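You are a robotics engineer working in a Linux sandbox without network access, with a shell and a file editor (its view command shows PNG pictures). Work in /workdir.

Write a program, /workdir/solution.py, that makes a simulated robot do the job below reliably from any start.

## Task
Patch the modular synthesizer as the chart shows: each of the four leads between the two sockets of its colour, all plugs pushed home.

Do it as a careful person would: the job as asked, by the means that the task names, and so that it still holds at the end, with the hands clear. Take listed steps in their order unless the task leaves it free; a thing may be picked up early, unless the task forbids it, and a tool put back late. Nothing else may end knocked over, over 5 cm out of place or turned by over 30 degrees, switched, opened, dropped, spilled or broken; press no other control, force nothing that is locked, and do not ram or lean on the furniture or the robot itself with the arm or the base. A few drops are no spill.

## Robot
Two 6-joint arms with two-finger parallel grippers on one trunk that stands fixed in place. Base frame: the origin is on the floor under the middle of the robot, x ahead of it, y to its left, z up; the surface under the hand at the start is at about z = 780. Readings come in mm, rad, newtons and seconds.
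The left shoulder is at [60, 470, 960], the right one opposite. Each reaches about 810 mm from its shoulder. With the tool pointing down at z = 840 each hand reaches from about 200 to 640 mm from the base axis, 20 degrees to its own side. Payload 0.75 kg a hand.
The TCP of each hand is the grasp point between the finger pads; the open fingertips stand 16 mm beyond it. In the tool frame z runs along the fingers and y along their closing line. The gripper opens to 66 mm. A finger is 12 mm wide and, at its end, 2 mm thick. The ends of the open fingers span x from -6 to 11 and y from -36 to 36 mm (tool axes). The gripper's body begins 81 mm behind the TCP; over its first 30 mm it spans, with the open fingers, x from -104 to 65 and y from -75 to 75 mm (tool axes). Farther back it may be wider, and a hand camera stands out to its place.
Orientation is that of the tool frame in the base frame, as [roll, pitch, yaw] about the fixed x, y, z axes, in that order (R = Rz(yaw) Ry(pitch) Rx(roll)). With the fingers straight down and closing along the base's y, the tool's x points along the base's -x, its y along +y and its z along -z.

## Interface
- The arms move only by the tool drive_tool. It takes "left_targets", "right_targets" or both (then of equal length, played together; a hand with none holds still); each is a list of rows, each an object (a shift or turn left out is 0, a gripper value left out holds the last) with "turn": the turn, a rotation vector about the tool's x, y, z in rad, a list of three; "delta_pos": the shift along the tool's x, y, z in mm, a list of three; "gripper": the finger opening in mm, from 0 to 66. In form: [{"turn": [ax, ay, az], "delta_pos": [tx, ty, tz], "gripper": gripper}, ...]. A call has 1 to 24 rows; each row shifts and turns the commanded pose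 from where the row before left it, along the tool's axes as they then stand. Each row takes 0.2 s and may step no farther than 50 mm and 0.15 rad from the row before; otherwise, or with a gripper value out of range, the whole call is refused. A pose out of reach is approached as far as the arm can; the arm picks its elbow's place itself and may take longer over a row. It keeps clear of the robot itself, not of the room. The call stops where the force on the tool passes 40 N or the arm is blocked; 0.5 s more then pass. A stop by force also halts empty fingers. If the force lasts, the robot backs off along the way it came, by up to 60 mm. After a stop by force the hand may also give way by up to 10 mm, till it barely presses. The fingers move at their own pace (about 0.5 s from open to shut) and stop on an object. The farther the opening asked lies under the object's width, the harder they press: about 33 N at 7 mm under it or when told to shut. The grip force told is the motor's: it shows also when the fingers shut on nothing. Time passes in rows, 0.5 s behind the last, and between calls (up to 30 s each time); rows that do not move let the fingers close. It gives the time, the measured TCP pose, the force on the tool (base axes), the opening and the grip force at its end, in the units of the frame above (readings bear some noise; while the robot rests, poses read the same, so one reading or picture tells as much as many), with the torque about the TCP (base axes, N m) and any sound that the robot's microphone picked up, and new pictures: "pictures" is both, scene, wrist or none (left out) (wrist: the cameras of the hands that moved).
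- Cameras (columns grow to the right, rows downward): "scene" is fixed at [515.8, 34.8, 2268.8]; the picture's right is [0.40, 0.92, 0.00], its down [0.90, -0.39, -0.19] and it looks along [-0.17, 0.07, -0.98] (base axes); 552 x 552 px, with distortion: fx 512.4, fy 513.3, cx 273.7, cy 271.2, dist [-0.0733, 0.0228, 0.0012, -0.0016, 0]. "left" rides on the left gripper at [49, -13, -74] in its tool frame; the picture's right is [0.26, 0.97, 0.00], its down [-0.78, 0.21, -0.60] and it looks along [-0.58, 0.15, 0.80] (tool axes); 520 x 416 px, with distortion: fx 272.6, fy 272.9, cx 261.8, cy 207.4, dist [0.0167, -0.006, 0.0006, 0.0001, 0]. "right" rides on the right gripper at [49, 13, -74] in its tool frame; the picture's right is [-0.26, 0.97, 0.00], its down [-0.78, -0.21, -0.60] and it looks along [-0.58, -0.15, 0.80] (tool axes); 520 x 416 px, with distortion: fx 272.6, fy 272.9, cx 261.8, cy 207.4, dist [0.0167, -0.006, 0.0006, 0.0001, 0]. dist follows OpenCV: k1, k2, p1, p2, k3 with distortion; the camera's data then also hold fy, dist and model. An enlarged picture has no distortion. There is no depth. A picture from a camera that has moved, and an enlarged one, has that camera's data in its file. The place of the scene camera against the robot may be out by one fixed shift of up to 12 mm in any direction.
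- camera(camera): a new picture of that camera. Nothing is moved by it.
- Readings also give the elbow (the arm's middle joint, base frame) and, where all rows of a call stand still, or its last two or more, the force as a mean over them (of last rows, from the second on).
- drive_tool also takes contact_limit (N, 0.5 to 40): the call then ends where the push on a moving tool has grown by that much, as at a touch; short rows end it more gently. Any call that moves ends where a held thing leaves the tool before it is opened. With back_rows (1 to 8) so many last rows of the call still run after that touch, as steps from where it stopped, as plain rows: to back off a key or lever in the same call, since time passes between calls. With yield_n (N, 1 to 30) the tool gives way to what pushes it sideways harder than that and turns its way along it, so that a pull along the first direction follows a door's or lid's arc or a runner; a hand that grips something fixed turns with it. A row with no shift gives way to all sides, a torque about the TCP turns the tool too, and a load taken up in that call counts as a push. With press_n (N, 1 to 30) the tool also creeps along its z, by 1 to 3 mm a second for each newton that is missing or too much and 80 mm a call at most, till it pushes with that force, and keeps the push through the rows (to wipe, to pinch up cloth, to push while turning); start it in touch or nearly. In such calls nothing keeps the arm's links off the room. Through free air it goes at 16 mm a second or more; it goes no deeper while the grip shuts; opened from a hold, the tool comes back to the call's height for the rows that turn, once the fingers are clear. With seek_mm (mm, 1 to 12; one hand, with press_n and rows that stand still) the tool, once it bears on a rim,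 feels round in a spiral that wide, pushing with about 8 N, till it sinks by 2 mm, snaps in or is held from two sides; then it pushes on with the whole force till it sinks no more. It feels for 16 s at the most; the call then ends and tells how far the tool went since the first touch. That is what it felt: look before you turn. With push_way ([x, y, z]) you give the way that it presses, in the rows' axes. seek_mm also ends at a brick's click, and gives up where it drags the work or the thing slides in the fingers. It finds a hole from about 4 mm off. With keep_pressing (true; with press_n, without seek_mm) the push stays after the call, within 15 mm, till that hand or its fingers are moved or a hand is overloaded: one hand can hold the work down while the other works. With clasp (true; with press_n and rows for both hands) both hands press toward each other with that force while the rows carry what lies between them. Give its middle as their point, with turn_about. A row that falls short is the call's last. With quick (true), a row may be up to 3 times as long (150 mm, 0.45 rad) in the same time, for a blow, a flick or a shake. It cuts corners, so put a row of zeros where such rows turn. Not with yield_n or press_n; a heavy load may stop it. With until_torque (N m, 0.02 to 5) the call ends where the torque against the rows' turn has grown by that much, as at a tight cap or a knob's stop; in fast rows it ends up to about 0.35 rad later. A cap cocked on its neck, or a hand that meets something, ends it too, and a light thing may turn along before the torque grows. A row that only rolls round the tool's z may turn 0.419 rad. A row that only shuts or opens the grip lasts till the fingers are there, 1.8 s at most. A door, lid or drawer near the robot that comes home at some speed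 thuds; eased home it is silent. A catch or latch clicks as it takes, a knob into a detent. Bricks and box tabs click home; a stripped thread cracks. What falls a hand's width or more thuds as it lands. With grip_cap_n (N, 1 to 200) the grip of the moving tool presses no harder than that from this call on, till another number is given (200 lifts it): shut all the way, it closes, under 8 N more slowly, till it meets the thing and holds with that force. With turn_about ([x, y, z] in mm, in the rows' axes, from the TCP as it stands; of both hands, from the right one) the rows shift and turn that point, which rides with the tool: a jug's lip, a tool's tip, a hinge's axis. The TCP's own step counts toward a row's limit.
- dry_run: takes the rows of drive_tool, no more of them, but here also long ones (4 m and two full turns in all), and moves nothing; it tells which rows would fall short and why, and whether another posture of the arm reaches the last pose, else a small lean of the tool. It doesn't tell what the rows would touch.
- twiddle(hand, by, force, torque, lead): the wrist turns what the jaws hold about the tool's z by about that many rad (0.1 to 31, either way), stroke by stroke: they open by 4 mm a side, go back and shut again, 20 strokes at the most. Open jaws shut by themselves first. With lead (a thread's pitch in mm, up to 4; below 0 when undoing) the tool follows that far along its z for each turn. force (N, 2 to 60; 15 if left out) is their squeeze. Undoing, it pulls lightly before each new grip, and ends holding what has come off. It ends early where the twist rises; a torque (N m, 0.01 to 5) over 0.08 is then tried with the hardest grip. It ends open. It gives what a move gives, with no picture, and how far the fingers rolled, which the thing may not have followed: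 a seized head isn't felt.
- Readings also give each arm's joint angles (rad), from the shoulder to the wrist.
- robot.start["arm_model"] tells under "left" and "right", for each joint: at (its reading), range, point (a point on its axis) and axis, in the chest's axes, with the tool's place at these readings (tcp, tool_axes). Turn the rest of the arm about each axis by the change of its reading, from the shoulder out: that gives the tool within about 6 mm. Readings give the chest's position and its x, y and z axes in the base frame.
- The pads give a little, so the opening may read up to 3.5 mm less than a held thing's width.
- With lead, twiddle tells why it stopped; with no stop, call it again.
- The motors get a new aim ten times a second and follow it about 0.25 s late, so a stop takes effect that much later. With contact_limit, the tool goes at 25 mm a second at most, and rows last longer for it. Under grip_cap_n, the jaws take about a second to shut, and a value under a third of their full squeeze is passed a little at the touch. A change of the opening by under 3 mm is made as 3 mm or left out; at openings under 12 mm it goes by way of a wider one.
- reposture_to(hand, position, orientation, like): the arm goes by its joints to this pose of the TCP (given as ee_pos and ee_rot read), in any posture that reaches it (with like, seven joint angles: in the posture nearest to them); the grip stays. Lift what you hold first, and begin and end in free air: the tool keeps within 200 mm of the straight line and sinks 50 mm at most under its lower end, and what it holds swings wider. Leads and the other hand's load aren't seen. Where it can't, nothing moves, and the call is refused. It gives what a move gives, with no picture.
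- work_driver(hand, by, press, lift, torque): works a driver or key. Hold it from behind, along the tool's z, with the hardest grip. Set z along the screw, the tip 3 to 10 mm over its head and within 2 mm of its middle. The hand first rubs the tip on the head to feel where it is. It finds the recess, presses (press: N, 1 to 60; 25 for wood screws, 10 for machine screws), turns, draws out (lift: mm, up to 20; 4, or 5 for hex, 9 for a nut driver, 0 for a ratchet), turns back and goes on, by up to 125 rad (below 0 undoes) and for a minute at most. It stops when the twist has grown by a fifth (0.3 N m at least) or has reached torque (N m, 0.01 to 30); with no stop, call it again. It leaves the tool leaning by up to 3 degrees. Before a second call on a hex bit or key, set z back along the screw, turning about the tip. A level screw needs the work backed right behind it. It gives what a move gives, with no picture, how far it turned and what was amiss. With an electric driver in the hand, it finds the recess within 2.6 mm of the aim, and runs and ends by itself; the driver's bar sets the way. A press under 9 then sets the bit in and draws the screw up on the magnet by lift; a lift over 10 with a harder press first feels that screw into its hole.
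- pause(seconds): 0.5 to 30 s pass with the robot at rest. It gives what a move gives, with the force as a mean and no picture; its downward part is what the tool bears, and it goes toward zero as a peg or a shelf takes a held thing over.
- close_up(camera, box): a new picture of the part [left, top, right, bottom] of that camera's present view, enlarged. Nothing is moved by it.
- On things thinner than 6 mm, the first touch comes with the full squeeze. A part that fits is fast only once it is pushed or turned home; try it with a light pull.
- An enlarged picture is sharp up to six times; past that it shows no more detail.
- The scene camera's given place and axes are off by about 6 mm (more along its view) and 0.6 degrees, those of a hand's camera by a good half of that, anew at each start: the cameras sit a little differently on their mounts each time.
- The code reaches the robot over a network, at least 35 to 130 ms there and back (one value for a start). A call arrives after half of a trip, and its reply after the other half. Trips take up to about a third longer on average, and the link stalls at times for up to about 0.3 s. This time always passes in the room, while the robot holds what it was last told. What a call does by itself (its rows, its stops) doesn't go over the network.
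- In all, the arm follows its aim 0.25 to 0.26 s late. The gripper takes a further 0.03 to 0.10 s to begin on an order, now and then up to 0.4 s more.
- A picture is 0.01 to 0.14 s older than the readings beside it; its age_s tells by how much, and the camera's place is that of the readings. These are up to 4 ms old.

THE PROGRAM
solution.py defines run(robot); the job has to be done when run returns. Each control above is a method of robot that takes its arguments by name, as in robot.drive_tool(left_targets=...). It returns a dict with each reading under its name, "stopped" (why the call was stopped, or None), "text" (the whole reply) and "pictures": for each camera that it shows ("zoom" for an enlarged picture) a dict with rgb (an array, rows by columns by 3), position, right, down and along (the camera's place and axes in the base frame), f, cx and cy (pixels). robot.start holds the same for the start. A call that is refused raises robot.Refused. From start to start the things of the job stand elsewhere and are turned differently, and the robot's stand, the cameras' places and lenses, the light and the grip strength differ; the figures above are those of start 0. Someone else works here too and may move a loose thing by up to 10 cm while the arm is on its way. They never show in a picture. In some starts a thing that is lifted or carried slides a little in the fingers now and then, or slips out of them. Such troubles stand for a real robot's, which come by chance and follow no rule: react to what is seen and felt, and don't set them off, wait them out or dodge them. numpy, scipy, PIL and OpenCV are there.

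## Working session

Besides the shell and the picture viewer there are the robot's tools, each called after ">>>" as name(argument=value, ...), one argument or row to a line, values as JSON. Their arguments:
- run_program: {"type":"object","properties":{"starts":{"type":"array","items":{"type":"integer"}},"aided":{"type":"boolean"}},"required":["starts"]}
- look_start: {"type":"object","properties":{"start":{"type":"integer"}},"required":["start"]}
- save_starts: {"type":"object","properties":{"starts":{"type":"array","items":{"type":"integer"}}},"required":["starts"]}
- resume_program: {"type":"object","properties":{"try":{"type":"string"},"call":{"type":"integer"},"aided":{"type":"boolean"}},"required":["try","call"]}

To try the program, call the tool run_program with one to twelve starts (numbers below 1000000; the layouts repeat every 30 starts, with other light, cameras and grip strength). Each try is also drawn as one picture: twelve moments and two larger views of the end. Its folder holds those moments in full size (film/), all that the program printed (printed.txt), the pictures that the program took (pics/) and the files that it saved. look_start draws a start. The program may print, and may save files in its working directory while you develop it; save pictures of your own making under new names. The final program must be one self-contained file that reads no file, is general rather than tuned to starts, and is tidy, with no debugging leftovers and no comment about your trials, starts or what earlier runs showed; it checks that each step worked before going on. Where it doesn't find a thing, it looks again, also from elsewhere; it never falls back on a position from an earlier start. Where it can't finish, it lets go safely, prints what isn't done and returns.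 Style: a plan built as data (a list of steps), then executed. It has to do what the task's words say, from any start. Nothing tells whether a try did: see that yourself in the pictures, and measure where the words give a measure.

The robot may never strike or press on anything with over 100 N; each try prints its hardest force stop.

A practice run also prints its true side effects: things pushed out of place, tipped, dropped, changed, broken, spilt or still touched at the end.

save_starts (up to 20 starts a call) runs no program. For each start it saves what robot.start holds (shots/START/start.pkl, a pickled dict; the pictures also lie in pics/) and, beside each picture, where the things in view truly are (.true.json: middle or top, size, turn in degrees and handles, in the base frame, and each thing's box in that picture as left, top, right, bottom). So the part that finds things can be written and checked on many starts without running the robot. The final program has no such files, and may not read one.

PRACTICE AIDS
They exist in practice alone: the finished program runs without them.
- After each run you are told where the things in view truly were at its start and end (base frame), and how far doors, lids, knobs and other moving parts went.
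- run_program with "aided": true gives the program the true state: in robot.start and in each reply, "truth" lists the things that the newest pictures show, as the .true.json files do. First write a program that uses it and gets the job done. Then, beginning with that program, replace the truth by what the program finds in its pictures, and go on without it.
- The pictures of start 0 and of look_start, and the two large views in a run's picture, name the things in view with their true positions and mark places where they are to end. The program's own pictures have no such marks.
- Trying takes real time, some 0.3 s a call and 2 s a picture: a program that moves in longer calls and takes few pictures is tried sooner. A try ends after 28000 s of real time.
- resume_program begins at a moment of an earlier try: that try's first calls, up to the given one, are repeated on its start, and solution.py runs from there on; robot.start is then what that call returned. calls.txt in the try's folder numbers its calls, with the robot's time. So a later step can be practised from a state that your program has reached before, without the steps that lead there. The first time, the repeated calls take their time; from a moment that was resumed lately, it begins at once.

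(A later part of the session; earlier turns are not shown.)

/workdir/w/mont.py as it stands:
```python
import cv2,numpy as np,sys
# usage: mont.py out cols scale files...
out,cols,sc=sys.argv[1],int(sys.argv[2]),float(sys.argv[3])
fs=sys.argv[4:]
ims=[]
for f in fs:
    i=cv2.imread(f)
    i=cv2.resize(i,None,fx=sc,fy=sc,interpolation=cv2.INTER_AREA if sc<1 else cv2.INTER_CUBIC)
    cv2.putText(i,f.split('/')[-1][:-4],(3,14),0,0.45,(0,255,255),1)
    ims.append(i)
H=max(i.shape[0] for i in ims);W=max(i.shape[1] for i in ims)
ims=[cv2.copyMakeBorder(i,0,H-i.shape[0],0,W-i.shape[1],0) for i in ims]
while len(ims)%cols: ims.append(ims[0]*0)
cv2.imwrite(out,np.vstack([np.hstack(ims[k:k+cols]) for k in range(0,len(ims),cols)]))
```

```bash
cd /workdir; cat src/g_job.py
```

```text
# ---------------------------------------------------------------- the steps of the job

HOME = 0.8  # a plug that is seen to stand less proud than this is home


class Job:
    def __init__(self, robot):
        self.refused = robot.Refused
        self.hands = [Hand(robot, "left"), Hand(robot, "right")]
        self.scene = Camera(robot, "scene")
        self.panel, self.chart = Panel(), Chart()
        self.room = Room(self.panel, self.chart)
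        self.planner = Planner(self.room, self.hands)
        self.pairs, self.rows = None, {}
        # For each filled socket, how far from home its plug was last seen to be.
        self.heights = {}
        self.attempts = Counter()
        self.carried = None

    def look(self, hand, target=None, width=0, doubt=1.5):
        view = hand.look(target, width)
        view.fingers, view.doubt = [(each.tool, each.opening) for each in self.hands], doubt
        return view

    def travel(self, hand, end, held=None, grip=None, pace=40, heights=None):
        hand.follow(self.planner.way_to(hand, end, held, pace, heights)[1], grip)

    def park(self, *hands):
        for hand in hands or self.hands:
            if np.abs(hand.joints - hand.parked).max() > 0.1:
                if self.room.from_gear is None:
                    hand.go(hand.parked)
                else:
                    self.travel(hand, hand.parked)

    # -- finding things

    def wide_views(self):
        """The desk as a whole: from above and then, should that not do, from each hand."""
        yield self.scene.look()
        for hand, (across, dip) in itertools.product(self.hands, ((560, 1.45), (80, 1.2))):
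            target = np.array([380, across * hand.sign, DESK])
            for q in itertools.islice(hand.viewpoints(target, slope(bearing(target - hand.chain.shoulder), dip), 500), 1):
                hand.go(q, grip=66)
                view = hand.look()
                self.park()
                yield view

    def find_panel(self):
        for wide in self.wide_views():
            _, rough = self.panel.search(wide)
            score, self.panel.pose = self.panel.search(self.scene.look(rough[:3, 3], 700))
            views = [self.scene.look(place(self.panel.pose, (u, 0, 0)), 210) for u in (-75, 75)]
            if score > 0.6 and self.panel.locate(views, doubt=(15, 15, 15, 0.002, 0.002, 0.05)) >= 20:
                self.scene.pose = views[0].pose
                self.panel.learn(views)
                return
        raise Trouble("the synthesizer is not to be seen")

    def find_chart(self):
        """Of the things that look like the chart, takes the one that fits best; one that can be read goes first."""
        best = (0.55, None)
        for wide in self.wide_views():
            for rough in self.chart.candidates(wide):
                for view in (wide, self.scene.look(rough[:3, 3], 460)):
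                    score, found = self.chart.refine(view, rough)
                    best = max(best, (score + (self.chart.read(view, found) is not None), found), key=score_of)
            if best[0] > 0.8:
                break
        if best[1] is None:
            raise Trouble("the chart is not to be seen")
        wide = self.scene.look()
        self.chart.pose, self.chart.match = best[1], self.chart.refine(wide, best[1])[0]
        self.room.survey(wide)

    def read_chart(self):
        self.survey()
        middle = place(self.chart.pose, (0, -45, 0))
        from_hands = (view for _, view in self.close_views(middle, 4, 520, dips=(1.15, 1.35), distances=(470, 400, 330)))
        for view in itertools.chain([self.scene.look(middle, 500)], from_hands):
            self.pairs = self.chart.read(view, self.chart.refine(view, self.chart.pose)[1])
            if self.pairs is not None:
                return
        raise Trouble("the chart cannot be read")

    def survey(self):
        """Looks at the desk anew, since things on it may have been moved."""
        self.park()
        wide = self.scene.look()
        for _ in range(2):
            view = self.scene.look(self.panel.pose[:3, 3], 360)
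            if self.panel.locate([view], 12, doubt=(15, 15, 0.01, 1e-5, 1e-5, 0.05)) >= 20:
                break
            _, self.panel.pose = self.panel.search(wide)
        else:
            raise Trouble("the synthesizer is not to be seen")
        found = self.scene.pose @ inverse(view.pose) @ self.panel.pose
        if np.abs(gap(self.panel.pose, found) * (1, 1, 0, 0, 0, 150)).max() > 1:
            self.panel.pose = found
        score, found = self.chart.refine(wide, self.chart.pose)
        if score < self.chart.match - 0.12:
            self.find_chart()
        elif score > 0.6:
            self.chart.pose = found
        self.room.survey(wide)

    def sight_panel(self, hand, views, reach):
        count = self.panel.locate(views, reach)
        if count >= 15:
            hand.learn(views[0].pose)
        return count >= 15

    def calibrate(self, side):
        """Fits a hand's model to views of the panel from several sides."""
        hand = self.hands[side == "right"]
        target = place(self.panel.pose, (-90 * hand.sign, -10, 0))
        ways = [slope(0, 1.5)] + [slope(hand.sign * azimuth, dip) for azimuth in (-1.7, -0.85, 0, 0.85) for dip in (1.3, 0.85)]
        options = [q for way in ways for q in hand.viewpoints(target, way, 230)
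                   if self.planner.roominess(shifted(hand.chain.forward(q)[0], -40 * UP), 66) > 1]
        tried = []
        while len(hand.sightings) < 4:
            if len(tried) == min(9, len(options)):
                raise Trouble(f"the {hand.side} hand's camera does not find the panel")
            tried.append(max(options, key=lambda q: min((np.linalg.norm((q - old)[3:] * (1, 1.5, 0.7)) for old in tried), default=0)))
            self.travel(hand, tried[-1])
            view = hand.look()
            self.panel.locate_roughly(view)
            self.sight_panel(hand, [view], 5)
        self.park()

    def close_views(self, target, count, width=200, dips=(0.95, 1.15), distances=(270, 330, 400), but=None):
        """Views of a place from different sides, one by one, first by the nearer hand."""
        used = []
        for hand in sorted(self.hands, key=lambda hand: np.linalg.norm(target - hand.chain.shoulder)):
            ahead, other = bearing(target - hand.chain.shoulder), self.planner.other(hand)
            ways = [slope(ahead + turn, dip) for dip in dips for turn in (0.7, -0.7, 1.4, -1.4, 0.35, -0.35, 0, 2.2, -2.2)]
            for post in self.planner.lookouts(hand, target, ways, distances, but):
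                if all(angle_between(post.way, way) > 0.4 for way in used) and self.planner.unhindered([post], other.body(other.parked)):
                    self.park(other)
                    self.travel(hand, post.joints, grip=50)
                    used.append(post.way)
                    yield hand, self.look(hand, target, width)
                    if len(used) == count:
                        return

    def sightlines(self, view, colour, near):
        """For each patch in a view that looks like a loose plug of the colour, the points where that plug may be."""
        eye, found = view.pose[:3, 3], []
        for pixel in blobs(view, colour, near):
            ray = view.ray(pixel)
            line = eye + np.outer((DESK + np.arange(3, 130, 1.5) - eye[2]) / ray[2], ray)
            taken = [np.linalg.norm(line - standing(self.panel.socket(socket), -PIN).middle, axis=1).min() < 8
                     for socket, its in self.room.filled.items() if its == colour]
            on_chart = from_box(place(inverse(self.chart.pose), line), (*-self.chart.HALF, 0), (*self.chart.HALF, 0)).min() < 2
            if any(taken) or on_chart or np.linalg.norm(line[0] - self.panel.pose[:3, 3]) > 480:
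                continue
            line = line[self.room.from_known(line) > 2]
            if len(line):
                _, (share,) = Plug.guess([view], colour, line[:1]).fit([view], colour)
                found.append((share - 0.3 * (self.room.lookup(self.room.from_gear, line[0]) < 0), line))
        return [line for share, line in sorted(found, key=score_of, reverse=True) if share > 0.35]

    def overviews(self, colour):
        """Views in which to seek a lead, from above and then from the hands: (view, the place it is aimed at)."""
        side = np.sign(np.mean([SOCKETS[socket][0] for socket in self.pairs[colour]]))
        for u in (220, 0, -220):
            spot = place(self.panel.pose, (u * side, -20, -40))
            self.park()
            yield self.scene.look(spot, 480), spot
        for u, v in itertools.product((250, 0, -250), (-110, 10)):
            spot = place(self.panel.pose, (u * side, v, -40))
            for _, view in self.close_views(spot + 30 * UP, 2, 480, distances=(400, 330, 270)):
                yield view, spot

    def find_leads(self):
        """Notes how far back on the desk each lead lies."""
        for colour in self.pairs:
            view, spot = next(self.overviews(colour))
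            rows = [place(inverse(self.panel.pose), line[0])[1] for line in self.sightlines(view, colour, spot)[:2]]
            self.rows[colour] = np.mean(rows) if rows else 0

    def note_filled(self, colour, socket):
        self.room.filled[socket] = colour
        self.heights.pop(socket, None)

    def is_seated(self, plug):
        return any(np.linalg.norm((plug.middle - self.panel.socket(socket)) * (1, 1, 0.25)) < 10 and plug.way[2] < -0.9
                   for socket in self.room.filled)

    def find_plugs(self, colour, count, thorough):
        """Up to so many loose plugs of the colour that lie together, as handles."""
        tried = []
        for overview, spot in itertools.islice(self.overviews(colour), None if thorough else 2):
            lines = self.sightlines(overview, colour, spot)
            for line in lines[:3]:
                if any(np.linalg.norm(line - old, axis=1).min() < 12 for old in tried):
                    continue
                near = [line] + [other for other in lines if 0 < np.linalg.norm(other[0] - line[0]) < 150][:count - 1]
                tried += [other[0] for other in near]
                views, wides, plugs = [overview], [overview], []
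                target, width = (line[0] + near[-1][0]) / 2 + 10 * UP, 170 + np.linalg.norm(near[-1][0] - line[0])
                for hand, view in self.close_views(target, 4, width):
                    views.append(view)
                    wides.append(self.look(hand, target, 520))
                    fits = [Plug.find(views, colour, other) for other in near] if len(views) > 2 else []
                    plugs = [plug for plug, shares in fits if sum(share > 0.6 for share in shares) >= 3 and not self.is_seated(plug)]
                    if len(plugs) == len(near) or fits and max(max(shares[1:]) for _, shares in fits) < 0.45:
                        break
                if plugs:
                    pair = plugs if np.linalg.norm(plugs[-1].middle - plugs[0].middle) > 9 else [plugs[0], None]
                    cords = [trace(wides, colour, plug, self.room.solid) for plug in pair if plug]
                    caught = self.room.caught(cords) if count == 2 else [None]
                    return [Handle(*parts) for parts in zip(pair, cords, pair[::-1], caught)]
        return []

    def cord_views(self, target):
        self.park()
        return [self.scene.look(target, 560)] + [view for _, view in self.close_views(target, 4, 560, distances=(400, 330, 270))]

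    def map_cords(self, but):
        """Traces the cords that start from sockets, but for the one of this colour."""
        plugs = [(colour, standing(self.panel.socket(socket), -PIN)) for socket, colour in self.room.filled.items() if colour != but]
        views = self.cord_views(self.panel.pose[:3, 3] + 70 * UP) if plugs else []
        self.room.cords = np.empty((0, 3))
        for colour, plug in plugs:
            if self.room.from_cords(plug.middle) > 6:
                self.room.cords = np.vstack([self.room.cords, trace(views, colour, plug, self.room.solid)])

    # -- taking a plug and pushing it in

    def follow_plug(self, hand, plug, colour):
        """Where a plug under the hand now is: the hand may have shoved its cord."""
        if abs(plug.way @ unit(plug.middle - (hand.tool @ hand.mount)[:3, 3])) > 0.78:
            return plug  # seen from its end, it cannot be placed any better
        views = [self.look(hand, plug.middle, 120, doubt=0.3)]
        seen, (share,) = plug.fit(views, colour, doubt=(1.5, 0.04))
        if share < 0.65:
            moved = plug.search(views, colour, 0, [(10, 0, 0), (0, 10, 0)], [0.2 * UP, 0.12 * np.cross(UP, plug.way)])
            moved, (better,) = moved.fit(views, colour, doubt=(3, 0.1), ties=[(0, UP, 0.7)])
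            if better > share + 0.15:
                seen, share = moved, better
        if share < 0.4:
            raise Trouble(f"the {colour} plug is no longer where it was")
        return seen

    def grip(self, grasp, colour):
        """Shuts the fingers on the plug; returns where it then is in the hand."""
        hand, plug, by_cord = grasp.hand, grasp.handle.plug, grasp.handle.behind > 0

        def over(height):
            T = tool_for(grasp.held, grasp.under, plug, grasp.approach)
            q = hand.chain.solve(shifted(T, height * rising(T)), grasp.pick)
            if q is None or self.planner.roominess(shifted(T, max(4, height) * rising(T))) < 0.1:
                raise Trouble(f"the {colour} plug is out of reach")
            return q

        def followed():
            return plug if by_cord else self.follow_plug(hand, plug, colour)

        self.park(self.planner.other(hand))
        self.travel(hand, over(35), grip=APART)
        hand.go(over(18), pace=15)
        plug = followed()
        hand.go(over(6), pace=10)
        for _ in range(3):
            T = hand.chain.forward(over(-0.5))[0]
            for _ in range(4):
                hand.edge(T, FINGER_END * UP, push=1)
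                if np.linalg.norm(gap(hand.tool, T)[:3]) < 1.5:
                    break
            before, plug = plug, followed()
            if np.linalg.norm(plug.middle - before.middle) < 2.5:
                break
        if np.linalg.norm(plug.middle - before.middle) > 7:
            raise Trouble(f"the {colour} plug slides away from the hand")
        hand.send([hand.aims] * 5, grip=0)
        if not by_cord:
            self.check_grip(hand)
        held = plug.moved(inverse(hand.tool))
        return Plug(held.middle * (1, 0, 1), held.way * (1, 0, 1))

    def take(self, grasp, colour):
        """Picks the lead up; returns where its plug, or the piece of cord, then is in the hand."""
        hand, held = grasp.hand, self.grip(grasp, colour)
        self.carried = (hand, held, shifted(hand.tool, 2 * UP), hand.joints)
        hand.move_by(35 * rising(hand.tool), pace=15)
        if hand.opening < 0.7:
            raise Trouble(f"the {colour} lead is not in the fingers")
< truncated lines 291-341 >
...ey=cost_of, default=None)
        if grasp is None:
            return False
        end, behind, heights = grasp.hand.chain.forward(grasp.end)[0], grasp.handle.behind, None
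        if behind:
            # High enough for the hanging plug to clear the case, if the cord allows that.
            heights = [85 + 0.8 * behind]
            if anchor is not None:
                across = max(np.linalg.norm((point - anchor)[:2]) for point in (grasp.handle.plug.middle, place(end, grasp.held.middle)))
                heights = [min(heights[0], start.at(LENGTH)[2] - DESK + np.sqrt(max(0, (CORD - behind - 10) ** 2 - (across + 20) ** 2)))]
        self.planner.picked.append(grasp.handle.plug.middle)
        held = self.take(grasp, colour)
        if grasp.handle.caught:
            self.free(grasp.hand, held, grasp.handle)
        self.lay_down(grasp.hand, held, end, grasp.end, heights)
        return True

    @staticmethod
    def check_grip(hand):
        if not 6.5 < hand.opening < 12.5:
            raise Trouble("the plug is not in the fingers")

    def measure(self, hand, held, colour, socket):
        """Where the held plug is (tool axes), as both hands' cameras see it against the panel, and how surely."""
        views, mouth = [], self.panel.socket(socket)
        for looking in (self.planner.other(hand), hand):
            target = held.moved(hand.tool).at(PIN)
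            pair = [self.look(looking, mouth, 260), self.look(looking, target, 90, doubt=0.15)]
            if not self.sight_panel(looking, pair, 8):
                pair[1].doubt = 1
            views.append(pair[1])
        x, y, z = hand.tool[:3, :3].T
        plug = Plug(held.middle * (1, 0, 1), held.way * (1, 0, 1)).moved(hand.tool)
        between_pads = [(MIDDLE + offset, y, 0.7) for offset in (-50, 50)]
        fits = [plug.fit(views, colour, (4, 0.15), between_pads)]
        if fits[0][1][0] < 0.7:
            fits.append(plug.search(views, colour, MIDDLE, [4 * x, 4 * z], [0.2 * y]).fit(views, colour, (4, 0.15), between_pads))
        seen, shares = max(fits, key=lambda fit: fit[1][0])
        return seen.moved(inverse(hand.tool)), shares[0] - 0.2 * (views[0].doubt == 1)

    def watch(self, hand, held, colour, socket, posts):
        """Brings the other hand to the post where it best makes out the held plug: (that plug, how surely, the post)."""
        watcher, tried = self.planner.other(hand), []
        while posts and len(tried) < 4:
            post = next((post for post in posts if all(angle_between(post.way, old.way) > 0.3 for *_, old in tried)), posts[0])
            posts = [other for other in posts if angle_between(post.way, other.way) > 0.1]
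            self.travel(watcher, post.joints, grip=60)
            tried.append((*self.measure(hand, held, colour, socket), post))
            if tried[-1][1] > 0.6:
                break
        seen, share, best = max(tried, key=lambda sight: sight[1])
        if share < 0.38:
            raise Trouble("the plug in the fingers cannot be made out")
        if best is not post:
            self.travel(watcher, best.joints)
        return seen, share, best

    def insert(self, grasp, held, colour, socket):
        hand, mouth = grasp.hand, self.panel.socket(socket)
        approach = hand.chain.forward(grasp.end)[0][:3, :3] @ grasp.under

        def at(height, aim=mouth):
            return tool_for(held, grasp.under, standing(aim, height), approach)

        def over(height):
            q = hand.chain.solve(at(height), grasp.end)
            if q is None or self.planner.roominess(at(-PIN), LOOSE, but=socket) < 0.2:
                raise Trouble("the plug sits badly in the fingers")
            return q

        def tip():
            return place(hand.tool, held.at(0)) - mouth

        def sinks(aim):
            """Lowers the pin at an aim, and rubs it round where it meets the rim."""
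            stalls = 0
            for _ in range(16):
                off, height = np.linalg.norm((mouth + tip() - aim)[:2]), tip()[2]
                if height < -3 or stalls == 2:
                    break
                lower = height - 2.5 if height > 4 or height < -1.5 or off < 0.9 else max(height - 1, 1.5)
                hand.edge(at(lower, aim), held.at(0), push=0 if height > 0.5 else 2 if height > -1.5 else 4)
                stalls = stalls + 1 if height < 0.5 and tip()[2] > height - 0.3 else 0
            for turn in range(7):
                if tip()[2] > -3:
                    hand.edge(at(tip()[2] - 2, aim + 1.8 * heading(turn)), held.at(0), push=2)
            return tip()[2] < -3

        hand.follow(self.planner.way_in(hand, over(HOVER), held))
        self.check_grip(hand)
        hand.feel()
        posts = grasp.posts
        for turn, radius in enumerate((0, 0, 0, 1.6, 1.6, 1.6)):
            if turn % 2 == 0:
                hand.go(over(HOVER), held.at(0), pace=10)
                held, sure, used = self.watch(hand, held, colour, socket, posts)
                posts = sorted(posts, key=lambda post: angle_between(post.way, used.way) < 0.3)
            hand.go(over(9), held.at(0), pace=10)
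            seen, share = self.measure(hand, held, colour, socket)
            # A worse fit than before means that something is now in the way of the view.
            if share > max(0.55, min(sure - 0.1, 0.75)):
                held = seen
            if sinks(mouth + radius * heading(2.1 * turn)) and self.push_home(hand, held, colour, socket):
                return
            hand.rest()
            for _ in range(3):
                if tip()[2] < 2:
                    hand.edge(at(tip()[2] + 6, mouth + tip() * (1, 1, 0)), held.at(0))
        raise Trouble("the pin does not find the socket")

    def push_home(self, hand, held, colour, socket):
        """Pushes a plug harder and harder till it snaps, and lets go of it; tells whether it went in rather than jammed."""
        tip, mouth = held.at(0), self.panel.socket(socket)
        upright = tool_for(held, (0, 1, 0), standing(place(hand.tool, tip) * (1, 1, 0), 0), hand.tool[:3, 1])
        for push in (5, 7, 9, 11, 13, 15, 18, 21, 24, 27):
            text = hand.edge(shifted(upright, (place(hand.tool, tip)[2] - 1) * UP), tip, push, gain=1)
            depth = (mouth - place(hand.tool, tip))[2]
            if depth > 6.3:
                self.carried, self.planner.picked, self.planner.laid = None, [], []
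                self.note_filled(colour, socket)
            elif push >= 9 and self.carried:
                return False
            if "snap" in text or depth > PIN + 1.5:
                break
        hand.edge(shifted(upright, (place(hand.tool, tip)[2] - 1) * UP), tip, np.clip(push, 12, 20), gain=1)
        hand.rest()
        self.let_go(hand)
        self.park(self.planner.other(hand), hand)
        return True

    def let_go(self, hand):
        """Opens a hand and draws it back the way it points, out from between the cords."""
        hand.rest(grip=LOOSE)
        if self.planner.roominess(shifted(hand.tool, -25 * hand.tool[:3, 2]), LOOSE) > 0.3:
            hand.move_by(-25 * hand.tool[:3, 2], pace=10)
        hand.move_by(self.planner.way_out(hand.tool), pace=25)

    def height_in(self, hand, colour, socket):
        """How far a plug in the socket is from home, or infinity if the hand's camera shows none there."""
        home = standing(self.panel.socket(socket), -PIN)
        pair = [self.look(hand, home.at(PIN), 260), self.look(hand, home.middle, 90, doubt=0.2)]
        if not self.panel.locate(pair, 10):
            return np.inf
        upright = [(MIDDLE, way, 0.3) for way in np.eye(3)[:2]]
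        plug = Plug.likeliest(pair[1:], colour, home.middle + np.outer(np.arange(13), UP), np.tile(home.way, (13, 1)))
        seen, (share,) = plug.fit(pair[1:], colour, (3, 0.03), upright)
        return seen.middle[2] - home.middle[2] if share > 0.55 else np.inf

    def check_plugs(self, sockets):
        """Measures how far the plugs in the sockets are from home. A view in which something hides a plug's foot makes it
        seem proud, so it is looked at from several sides if need be, and the least counts."""
        for socket in sockets:
            self.heights[socket] = np.inf
        for socket in sockets:
            views = self.close_views(self.panel.socket(socket) + 14 * UP, 6, dips=(0.65, 0.85), but=socket)
            while not self.is_home(socket) and (hand := next(views, [None])[0]):
                for other in sockets:
                    if not self.is_home(other) and hand.sees(self.panel.socket(other), 430):
                        self.heights[other] = min(self.heights[other], self.height_in(hand, self.room.filled[other], other))

    def anchor(self, colour):
        """The mouth of a socket that holds a plug of the colour, or None."""
        return next((self.panel.socket(socket) for socket, its in self.room.filled.items() if its == colour), None)

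    def plug_in(self, colour, socket):
        """Puts a loose plug of the colour into the socket. One that lies badly is first laid elsewhere."""
        whim = min(self.attempts[socket], 2)
        self.attempts[socket] += 1
        for bearable in (6.5 if whim < 2 else 0, 7, 8.5, 10, np.inf):
            if socket in self.room.filled:
                return
            self.survey()
            self.map_cords(colour)
            anchor = self.anchor(colour)
            hardness = self.planner.hardness(socket, FLAT if anchor is None else RAISED)
            handles = self.find_plugs(colour, 2 if anchor is None else 1, thorough=anchor is None or whim == 2)
            if not handles and anchor is None:
                raise Trouble(f"no {colour} plug is to be seen")
            grasp = self.planner.grasp(handles, socket, anchor is None, whim)
            cost = np.inf if grasp is None else grasp.cost - hardness - whim + 10 * any(handle.caught for handle in handles)
            if cost <= bearable or not self.shift(colour, socket, handles, anchor, whim):
                break
        if grasp is None:
            raise Trouble(f"the {colour} plug cannot be taken as it lies")
        self.insert(grasp, self.take(grasp, colour), colour, socket)

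    @contextlib.contextmanager
    def proud_plug(self, socket):
        """A handle on the plug that stands in a socket. For the time, it does not count as being in the way."""
        self.survey()
        self.map_cords(self.room.filled[socket])
        colour = self.room.filled.pop(socket)
        try:
            yield Handle(standing(self.panel.socket(socket), min(self.heights[socket], PIN / 2) - PIN))
        finally:
            self.room.filled[socket] = colour

    def push_again(self, colour, socket):
        with self.proud_plug(socket) as handle:
            grasp = self.planner.grasp([handle], socket, False, 1)
            if grasp is None:
                raise Trouble(f"the plug in {socket} cannot be taken")
            self.push_home(grasp.hand, self.grip(grasp, colour), colour, socket)
        self.check_plugs([socket])

    def pull_out(self, colour, socket):
        with self.proud_plug(socket) as handle:
            anchor = self.anchor(colour)
            places = self.planner.resting_places(handle.plug.middle, socket, anchor)
            grasp = self.planner.shift([handle], lambda grasp: self.planner.lay_downs(grasp, places, anchor), 1)
            if grasp is None:
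                raise Trouble(f"the plug in {socket} cannot be taken")
            held = self.take(grasp, colour)
        del self.room.filled[socket], self.heights[socket]
        self.lay_down(grasp.hand, held, grasp.hand.chain.forward(grasp.end)[0], grasp.end)

    def patch(self, colour, socket):
        """Puts a plug in and sees it home. One that a second push leaves proud, as over a trapped cord, is taken out again."""
        self.plug_in(colour, socket)
        if socket not in self.heights:
            self.check_plugs([socket])
        if HOME <= self.heights[socket] < np.inf:
            self.push_again(colour, socket)
        if 2 * HOME <= self.heights[socket] < np.inf:
            self.pull_out(colour, socket)
            raise Trouble("the plug did not go home, and was taken out again")

    def inspect(self):
        """Looks at every plug that was put in. One that no view shows counts as out."""
        self.survey()
        self.map_cords(None)
        self.check_plugs(list(self.room.filled))
        self.room.filled = {socket: colour for socket, colour in self.room.filled.items() if self.heights[socket] < np.inf}
        self.park()

    def is_home(self, socket):
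        return self.heights.get(socket, np.inf) < HOME

    def plan(self):
        """The steps that are left."""
        proud = [(colour, socket) for socket, colour in self.room.filled.items() if not self.is_home(socket)]
        return [("patch", colour, socket) for colour, socket in proud + self.planner.order(self.pairs, self.rows)]

    def recover(self):
        """After trouble: lays a held plug back where it came from, and parks both hands."""
        carried, self.carried = self.carried, None
        if carried and carried[0].opening > 0.7:
            self.park(self.planner.other(carried[0]))
            carried[0].move_by(25 * UP, pace=10)
            self.lay_down(*carried)
        for hand in self.hands:
            if hand.opening < LOOSE - 3:
                self.let_go(hand)
        self.park()


# ---------------------------------------------------------------- the plan

PREPARATION = [("park",), ("find_panel",), ("find_chart",), ("calibrate", "left"), ("calibrate", "right"),
               ("read_chart",), ("find_leads",)]
TRIES, ROUNDS = 4, 3


def attempt(job, step):
    """Runs a step, given as the name of one of the job's methods and its arguments; tells whether it worked."""
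    try:
        getattr(job, step[0])(*step[1:])
        return True
    except (Trouble, job.refused, ValueError, cv2.error) as trouble:
        print(f"{' '.join(step)}: {trouble}")
        return False


def carry_out(job, plan):
    """Runs the steps in turn, each a few times if need be; tells whether all of them worked."""
    worked = []
    for step in plan:
        for _ in range(TRIES):
            done = attempt(job, step)
            if done:
                break
            any(attempt(job, ("recover",)) for _ in range(TRIES))
        worked.append(done)
    return all(worked)


def run(robot):
    job = Job(robot)
    if not all(carry_out(job, [step]) for step in PREPARATION):
        print("Not done: no lead is patched.")
        return
    for _ in range(ROUNDS):
        plan = job.plan()
        if plan:
            carry_out(job, plan + [("inspect",)])
    missing = [f"{colour} plug in {socket}" for colour, pair in job.pairs.items() for socket in pair if not job.is_home(socket)]
    print("Not done: " + ", ".join(missing) if missing else "All four leads are patched, and all plugs were seen to be home.")
```

```bash
cd /workdir; grep -v -E "^\s+(fit|locate|edge)" runs/050_start25/log.txt | cut -c1-220 | head -90; cat runs/050_start25/printed.txt | tail -20
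```

```text
  NOLOC 0 [0. 0. 0.] [-0.  0.  0.]
  NOLOC 0 [0. 0. 0.] [-0.  0.  0.]
  NOLOC 0 [0. 0. 0.] [-0.  0.  0.]
  NOLOC 0 [0. 0. 0.] [-0.  0.  0.]
  NOLOC 0 [0. 0. 0.] [-0.  0.  0.]
  NOLOC 0 [0. 0. 0.] [-0.  0.  0.]
  NOLOC 0 [0. 0. 0.] [-0.  0.  0.]
  NOLOC 0 [0. 0. 0.] [ 0. -0.  0.]
  NOLOC 0 [0. 0. 0.] [ 0. -0.  0.]
  NOLOC 0 [0. 0. 0.] [ 0. -0.  0.]
  NOLOC 0 [0. 0. 0.] [ 0. -0.  0.]
  NOLOC 0 [0. 0. 0.] [ 0. -0.  0.]
  NOLOC 0 [0. 0. 0.] [ 0. -0.  0.]
  NOLOC 0 [0. 0. 0.] [ 0. -0.  0.]
  NOLOC 0 [0. 0. 0.] [ 0. -0.  0.]
  NOLOC 0 [0. 0. 0.] [ 0. -0.  0.]
  NOLOC 0 [0. 0. 0.] [ 0. -0.  0.]
  NOLOC 0 [0. 0. 0.] [ 0. -0.  0.]
  NOLOC 0 [0. 0. 0.] [ 0. -0.  0.]
  NOLOC 0 [0. 0. 0.] [ 0. -0.  0.]
  NOLOC 0 [0. 0. 0.] [ 0. -0.  0.]
  NOLOC 0 [0. 0. 0.] [ 0. -0.  0.]
  NOLOC 0 [0. 0. 0.] [ 0. -0.  0.]
  NOLOC 0 [0. 0. 0.] [-0.  0. -0.]
  NOLOC 0 [0. 0. 0.] [-0.  0. -0.]
  NOLOC 0 [0. 0. 0.] [-0.  0. -0.]
  NOLOC 0 [0. 0. 0.] [-0.  0. -0.]
  NOLOC 0 [0. 0. 0.] [-0.  0. -0.]
  NOLOC 0 [0. 0. 0.] [-0.  0. -0.]
  NOLOC 0 [0. 0. 0.] [-0.  0. -0.]
  NOLOC 0 [0. 0. 0.] [-0.  0. -0.]
  NOLOC 0 [0. 0. 0.] [0. 0. 0.]
  NOLOC 0 [0. 0. 0.] [0. 0. 0.]
  NOLOC 0 [0. 0. 0.] [0. 0. 0.]
  NOLOC 0 [0. 0. 0.] [0. 0. 0.]
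  NOLOC 0 [0. 0. 0.] [0. 0. 0.]
  NOLOC 0 [0. 0. 0.] [ 0.  0. -0.]
  NOLOC 0 [0. 0. 0.] [ 0.  0. -0.]
  NOLOC 0 [0. 0. 0.] [ 0.  0. -0.]
  NOLOC 0 [0. 0. 0.] [ 0.  0. -0.]
  NOLOC 0 [0. 0. 0.] [ 0.  0. -0.]
  NOLOC 0 [0. 0. 0.] [-0. -0.  0.]
  NOLOC 0 [0. 0. 0.] [-0. -0.  0.]
  NOLOC 0 [0. 0. 0.] [-0. -0.  0.]
  NOLOC 0 [0. 0. 0.] [-0. -0.  0.]
  NOLOC 0 [0. 0. 0.] [-0. -0.  0.]
  NOLOC 0 [0. 0. 0.] [-0. -0.  0.]
  NOLOC 0 [0. 0. 0.] [-0. -0.  0.]
  NOLOC 0 [0. 0. 0.] [-0. -0.  0.]
  NOLOC 0 [0. 0. 0.] [ 0. -0.  0.]
  NOLOC 0 [0. 0. 0.] [ 0. -0.  0.]
  NOLOC 0 [0. 0. 0.] [ 0. -0.  0.]
  NOLOC 0 [0. 0. 0.] [ 0. -0.  0.]
  NOLOC 0 [0. 0. 0.] [ 0. -0.  0.]
  NOLOC 0 [0. 0. 0.] [ 0. -0.  0.]
  NOLOC 0 [0. 0. 0.] [ 0. -0.  0.]
SURVEY 1
PANEL [436.  61. 830.] -3 r-97 g5 y-99 b37
STEP yellow filter out call 46
SURVEY 2
  mapped 0
  trace 14 yellow 67
  trace 15 yellow 67
  caught None 67 208.0 246.0
  caught None 67 202.0 202.0
 FOUND [257.  -76.8 -45.8] [-1.    0.04 -0.01]
 FOUND [ 255.2 -120.9  -45.5] [-1.    0.04 -0.01]
 GRASP 2.6s cost 2.6 twist -40 right plug 0 A52 room 0.0 az 0 q [0.5  0.38 2.24 1.37 0.54 1.01] [ 1.24  0.85  1.06 -0.99  1.07  1.74] post 0.90 340
  took [ 1.38 -0.   15.29] [0.79 0.   0.62] planned [ 1.76  0.   15.18] open 9.2
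 LANE [ 0  0 34] h127 v-76 shove 0.0+0.0
  feel [ 2.99 17.78 11.65  4.77 -3.73  1.6 ] sag [ -2.22 -12.93   4.73  -1.37  -8.05  -0.04]
  held [ 1.25 -0.19 14.5 ] [ 0.8 -0.   0.6] 0.92
  held [ 1.24 -0.33 14.65] [ 0.8 -0.   0.6] 1.00
  out [-48.  -0.  36.] 0.0
 HEIGHT filter out 0.5
STEP yellow output in call 112
SURVEY 3
  mapped 0
  trace 23 yellow 68
 FOUND [189.  -66.2 -32.1] [ 0.44 -0.6  -0.66]
 GRASP 2.8s cost 0.7 twist -29 right plug 0 A52 room 0.0 az 108 q [ 0.6   0.66  1.57  0.67  1.11 -0.8 ] [ 0.59  0.67  1.41  1.05  1.06 -1.78] post 0.90 340
  took [ 2.6   0.   12.38] [ 0.78 -0.    0.62] planned [ 2.99  0.   13.6 ] open 9.7
 LANE [ 0  0 34] h127 v-49 shove 0.0+0.0
  feel [ 5.25 13.55  6.59  1.7   3.34  4.91] sag [ 1.28 -4.82 -3.57 -4.29 -3.15  2.71]
  held [ 1.12 -0.32 12.53] [ 0.8 -0.   0.6] 0.90
  held [ 1.07 -0.33 12.76] [ 0.8 -0.   0.6] 0.87
  out [ 15. -46.  36.] 0.0
 HEIGHT output in 0.5
STEP reseat PULL yellow output in
SURVEY 4
pull_out yellow output in: stopped in row 6 (right hand): the force on the tool passed its limit at 47 N (the readings are from after the stop); the commanded pose is now the measured one
after pull output in {'filter out': 'yellow'} {'filter out': np.float64(0.4546069341118937)}
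after pull filter out {'output in': 'yellow'} {'output in': np.float64(0.6008748321419262)}
patch yellow filter out: the pin does not find the socket
{'output in': np.float64(0.5851893652339868), 'filter out': np.float64(0.45838884129102553)}
```

```bash
cd /workdir; grep -v -E "^\s+(fit|locate|edge|NOLOC)" runs/050_start25/log.txt | cut -c1-220 | sed -n 32,90p; sed -n 285,345p src/g_job.py
```

```text
 HEIGHT output in 0.5
STEP reseat PULL yellow output in
SURVEY 4
  mapped 0
 SHIFT c2 b0 R B60 to [251.2   0.2 -35.2] [ 0.95  0.11 -0.3 ]
  took [ 2.79  0.   12.7 ] [-0.87  0.    0.5 ] planned [ 1.94  0.   13.15] open 9.4
 STOP call 188 stopped in row 6 (right hand): the force on the tool passed its limit at 47 N (the readings are from after the stop); the commanded pose is now the measured one
 TROUBLE stopped in row 6 (right hand): the force on the tool passed its limit at 47 N (the readings are from after the stop); the commanded pose is now the measured one ['follow', 'send']
SURVEY 5
STEP yellow output in call 202
SURVEY 6
  mapped 0
  trace 33 yellow 31
 FOUND [56.9 54.5  9.7] [ 0.96 -0.01 -0.27]
 NO GRASP
 SHIFT NONE
  trace 34 yellow 68
 CORD 335.0 [71. 56.  6.]
 SHIFT c1 b44 R B90 to [209.2 -37.8 -22.2] [ 0.95 -0.05 -0.3 ]
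  took [2.41 0.   3.57] [-1.  0.  0.] planned [2.5 0.  6. ] open 1.7
SURVEY 7
  mapped 0
  trace 37 yellow 68
 FOUND [245.1 -44.3 -36.2] [ 0.78 -0.34 -0.52]
 GRASP 3.1s cost 1.3 twist 49 right plug 0 A52 room 0.0 az 0 q [ 0.61  0.47  1.89 -0.65  0.67  0.02] [ 0.96  0.4   1.92 -1.36  0.68  2.09] post 0.90 340
  took [ 3.57 -0.   13.68] [0.79 0.   0.61] planned [ 2.99  0.   13.6 ] open 9.9
 LANE [ 0  0 34] h127 v-53 shove 0.0+0.0
  feel [ 5.43  9.09  9.61 -5.43 -0.45  6.51] sag [ -0.49 -12.91 -11.28  -6.82   1.27   4.39]
  held [ 2.74 -0.45 11.52] [ 0.78 -0.    0.63] 1.00
  held [ 2.59 -0.49 11.77] [ 0.77 -0.    0.63] 0.96
  out [-46.  -0.  38.] 0.0
 HEIGHT output in 0.6
STEP reseat PULL yellow filter out
SURVEY 8
  mapped 0
 SHIFT c3 b0 R B60 to [250.9   0.8 -35.2] [ 0.74  0.6  -0.3 ]
  took [-5.81  0.   15.09] [-0.87 -0.    0.49] planned [ 1.94  0.   13.15] open 9.4
SURVEY 9
STEP yellow filter out call 335
SURVEY 10
  mapped 0
  trace 45 yellow 54
 FOUND [272.4   5.9 -42.5] [ 0.92  0.31 -0.24]
 GRASP 2.4s cost 2.7 twist -149 right plug 0 B45 room 0.0 az -36 q [ 0.57  0.61  1.68 -0.76  0.8   2.2 ] [ 1.14  0.8   1.1  -0.77  1.43 -1.12] post 0.84 340
  took [ 3.66  0.   12.98] [-0.71  0.    0.71] planned [ 4.52  0.   15.12] open 9.4
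 LANE [ 0  0 34] h150 v-27 shove 0.0+0.0
  feel [ 5.72 16.94 14.75  0.72 -4.46  6.24] sag [  0.44 -20.9   -9.76  -4.22  -1.05   1.86]
  held [ 6.04 -0.26 10.42] [-0.72  0.    0.7 ] 0.55
  held [ 4.91 -0.4  10.12] [-0.76  0.    0.65] 0.78
  held [ 4.8  -0.24 10.13] [-0.77  0.    0.64] 0.78
  held [ 5.05 -0.43  9.77] [-0.77  0.    0.64] 0.74
  held [ 5.4  -0.33  9.85] [-0.77  0.    0.64] 0.78
  held [ 4.92 -0.19 10.04] [-0.78  0.    0.62] 0.79
  held [ 5.56 -0.33 10.47] [-0.73  0.    0.68] 0.61
  held [ 5.01 -0.35 10.33] [-0.77  0.    0.64] 0.74
  held [ 4.83 -0.49  9.93] [-0.77  0.    0.63] 0.82
 TROUBLE the pin does not find the socket ['plug_in', 'insert']
STEP yellow filter out call 525
SURVEY 11
        """Picks the lead up; returns where its plug, or the piece of cord, then is in the hand."""
        hand, held = grasp.hand, self.grip(grasp, colour)
        self.carried = (hand, held, shifted(hand.tool, 2 * UP), hand.joints)
        hand.move_by(35 * rising(hand.tool), pace=15)
        if hand.opening < 0.7:
            raise Trouble(f"the {colour} lead is not in the fingers")
        return held

    def lay_down(self, hand, held, T, near, heights=None):
        """Brings the tool to a pose, in a posture near the given one, and lets go. What it holds comes down trailing."""
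        trailing = 0 if heights is None else 25 * (T[:3, :3] @ held.way) * (1, 1, 0)
        above, down = (hand.chain.solve(shifted(T, step), near) for step in (30 * UP + trailing, 0))
        if above is None or down is None:
            raise Trouble("the place for the plug is out of reach")
        self.travel(hand, above, held, pace=25, heights=heights)
        hand.go(down, pace=10)
        self.release(hand)

    def release(self, hand):
        hand.rest(grip=APART)
        self.carried = None
        self.planner.laid.append(hand.tool[:3, 3])
        hand.move_by(35 * rising(hand.tool), pace=15)

    def free(self, hand, held, handle):
        """Draws a held lead straight up from where it runs under other gear: a pull along the desk would drag that gear."""
        spot = handle.cords[handle.caught - 1]
        outward = (spot - hand.chain.shoulder) * (1, 1, 0)
        for height, pace in ((handle.caught * CORD_STEP, 25), (CORD + LENGTH + 10, 7)):
            goal = spot + 25 * self.room.away_from_gear(spot) + height * UP
            for tilt in (0, 0.4, 0.8):
                R = spin(tilt * unit(np.cross(hand.tool[:3, 2], outward))) @ hand.tool[:3, :3]
                q = hand.chain.solve(pose(R, goal - R @ held.middle), hand.joints)
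                if q is not None and q[2] > 0.4:
                    hand.go(q, held.middle, pace)
                    break

    def shift(self, colour, socket, handles, anchor, whim):
        """Lays a loose plug where it is better to be had, taking it by its cord if need be; tells whether it could."""
        loose = handles[0].plug if handles else None
        start = loose if anchor is None else standing(anchor, -PIN)
        places = self.planner.resting_places(start.middle, socket, anchor)

        def endings(grasp):
            return self.planner.lay_downs(grasp, places, anchor) + self.planner.drags(grasp, places, anchor)

        caught = [handle for handle in handles if handle.caught]
        grasp = self.planner.shift(caught or handles, endings, whim)
        if grasp is None or grasp.cost > 7 + whim and not caught:
            cord = trace(self.cord_views(start.middle + 20 * UP), colour, start, self.room.solid)
            if np.linalg.norm(cord - standing(self.panel.socket(socket), -PIN).middle, axis=1).min() < 5:
                self.note_filled(colour, socket)
                return True
            by_cord = self.planner.shift(cord_handles(cord, self.room.cords, anchor is not None, loose), endings, whim)
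            if by_cord is None and anchor is None:
                by_cord = self.planner.shift(cord_handles(cord, self.room.cords, True, None), endings, whim)
            grasp = min(filter(None, (grasp, by_cord)), key=cost_of, default=None)
        if grasp is None:
            return False
        end, behind, heights = grasp.hand.chain.forward(grasp.end)[0], grasp.handle.behind, None
        if behind:
```

```bash
cd /workdir; python w/mont.py /tmp/m.png 4 0.45 runs/050_start25/s0[3-9].png runs/050_start25/s10.png; python -c "
from PIL import Image; print(Image.open('/tmp/m.png').size)"
```

```text
(1188, 324)
```

```bash
cd /workdir; python w/mont.py /tmp/m.png 3 0.8 runs/050_start25/s0[4-9].png; grep -n -B25 "STOP call 188" runs/050_start25/log.txt | cut -c1-200 | tail -30; sed -n 180,204p runs/050_start25/calls.txt | cut -c1-250
```

```text
186-   edge F0 miss [ 0.66 -0.15  0.19] z 832.5 rot [ 2.55 -2.52 -0.99] F [-3.  -1.4  1. ]  
187-   edge F0 miss [ 1.1  -0.13  1.08] z 831.1 rot [ 0.56 -2.86 -2.98] F [-2.3 -1.2  0.1]  
188-   edge F0 miss [-0.32 -0.03  0.05] z 832.1 rot [ 3.5  -1.71  5.78] F [-1.3 -0.1 -1.1]  
189-   edge F0 miss [1.11 0.3  0.57] z 830.1 rot [ 1.7  -3.29 -1.8 ] F [1.5 0.1 0.8]  
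190-   edge F2 miss [ 0.41 -0.45 -2.93] z 829.1 rot [-5.46  2.35 -3.05] F [ 1.6  0.8 -1.5]  
191-   edge F2 miss [0.32 0.04 0.27] z 826.8 rot [-0.36  3.12 -5.11] F [ 0.2 -2.3  5.3]  
192-   edge F5 miss [0.19 0.11 0.05] z 825.9 rot [ 2.71  3.58 -0.04] F [ 0.7 -0.8  7.1]  
193-   edge F7 miss [ 0.11 -0.14 -2.2 ] z 822.7 rot [-4.56 -1.88 -3.58] F [1.4 1.2 4.9]  
194-   edge F9 miss [ 0.02  0.15 -0.76] z 820.9 rot [1.97 8.96 0.04] F [-3.1 -3.3 13.2]  
195-   edge F11 miss [0.02 0.17 0.92] z 820.8 rot [5.2  2.14 4.48] F [ 3.2  3.  10.1]  
196-   edge F13 miss [-0.3   0.09  0.56] z 820.4 rot [ 4.36 -4.78 -0.27] F [ 3.8  3.4 10.8]  
197-   edge F15 miss [-0.31  0.03 -3.27] z 816.1 rot [1.42 7.03 0.58] F [-1.7 -2.1 18. ] SNAP 
198-   edge F15 miss [-0.14  0.06  0.97] z 816.1 rot [-0.21  4.35  3.42] F [ 3.2  2.5 15.6]  
199-  out [ 15. -46.  36.] 0.0
200-  locate 87 [-0.14  0.04 -0.64] [ 0.14  0.08 -0.02]
201-  fit 28 height_in yellow [104.  -12.1  14. ] [ 0. -0. -1.] moved [-0.09 -0.03 -3.49] 0.2 deg [0.87]
202- HEIGHT output in 0.5
203-STEP reseat PULL yellow output in
204-  locate 85 [0.13 0.09 0.  ] [-0.    0.   -0.02]
205-  locate chart 0.85 [406.2  634.84 835.  ] False
206-SURVEY 4
207-  mapped 0
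208- SHIFT c2 b0 R B60 to [251.2   0.2 -35.2] [ 0.95  0.11 -0.3 ]
209-   edge F1 miss [-0.21 -0.39 -0.03] z 840.4 rot [1.06 5.75 0.87] F [-1.2 -3.5  1. ]  
210-  took [ 2.79  0.   12.7 ] [-0.87  0.    0.5 ] planned [ 1.94  0.   13.15] open 9.4
211: STOP call 188 stopped in row 6 (right hand): the force on the tool passed its limit at 47 N (the readings are from after the stop); the commanded pose is now the measured one
180 320.8 s drive_tool
181 322.0 s drive_tool
182 322.7 s drive_tool
183 324.5 s drive_tool
184 326.1 s drive_tool
185 331.7 s drive_tool
186 337.0 s drive_tool
187 341.0 s drive_tool
188 342.6 s drive_tool
189 343.3 s reposture_to
190 344.9 s drive_tool
191 350.4 s drive_tool
192 355.8 s drive_tool
193 359.3 s drive_tool
194 361.3 s drive_tool
195 362.8 s drive_tool
196 364.4 s drive_tool
197 369.8 s drive_tool
198 371.4 s drive_tool
199 371.4 s camera
200 371.5 s close_up
201 372.1 s close_up
202 372.7 s close_up
203 372.9 s camera
204 372.9 s close_up
```

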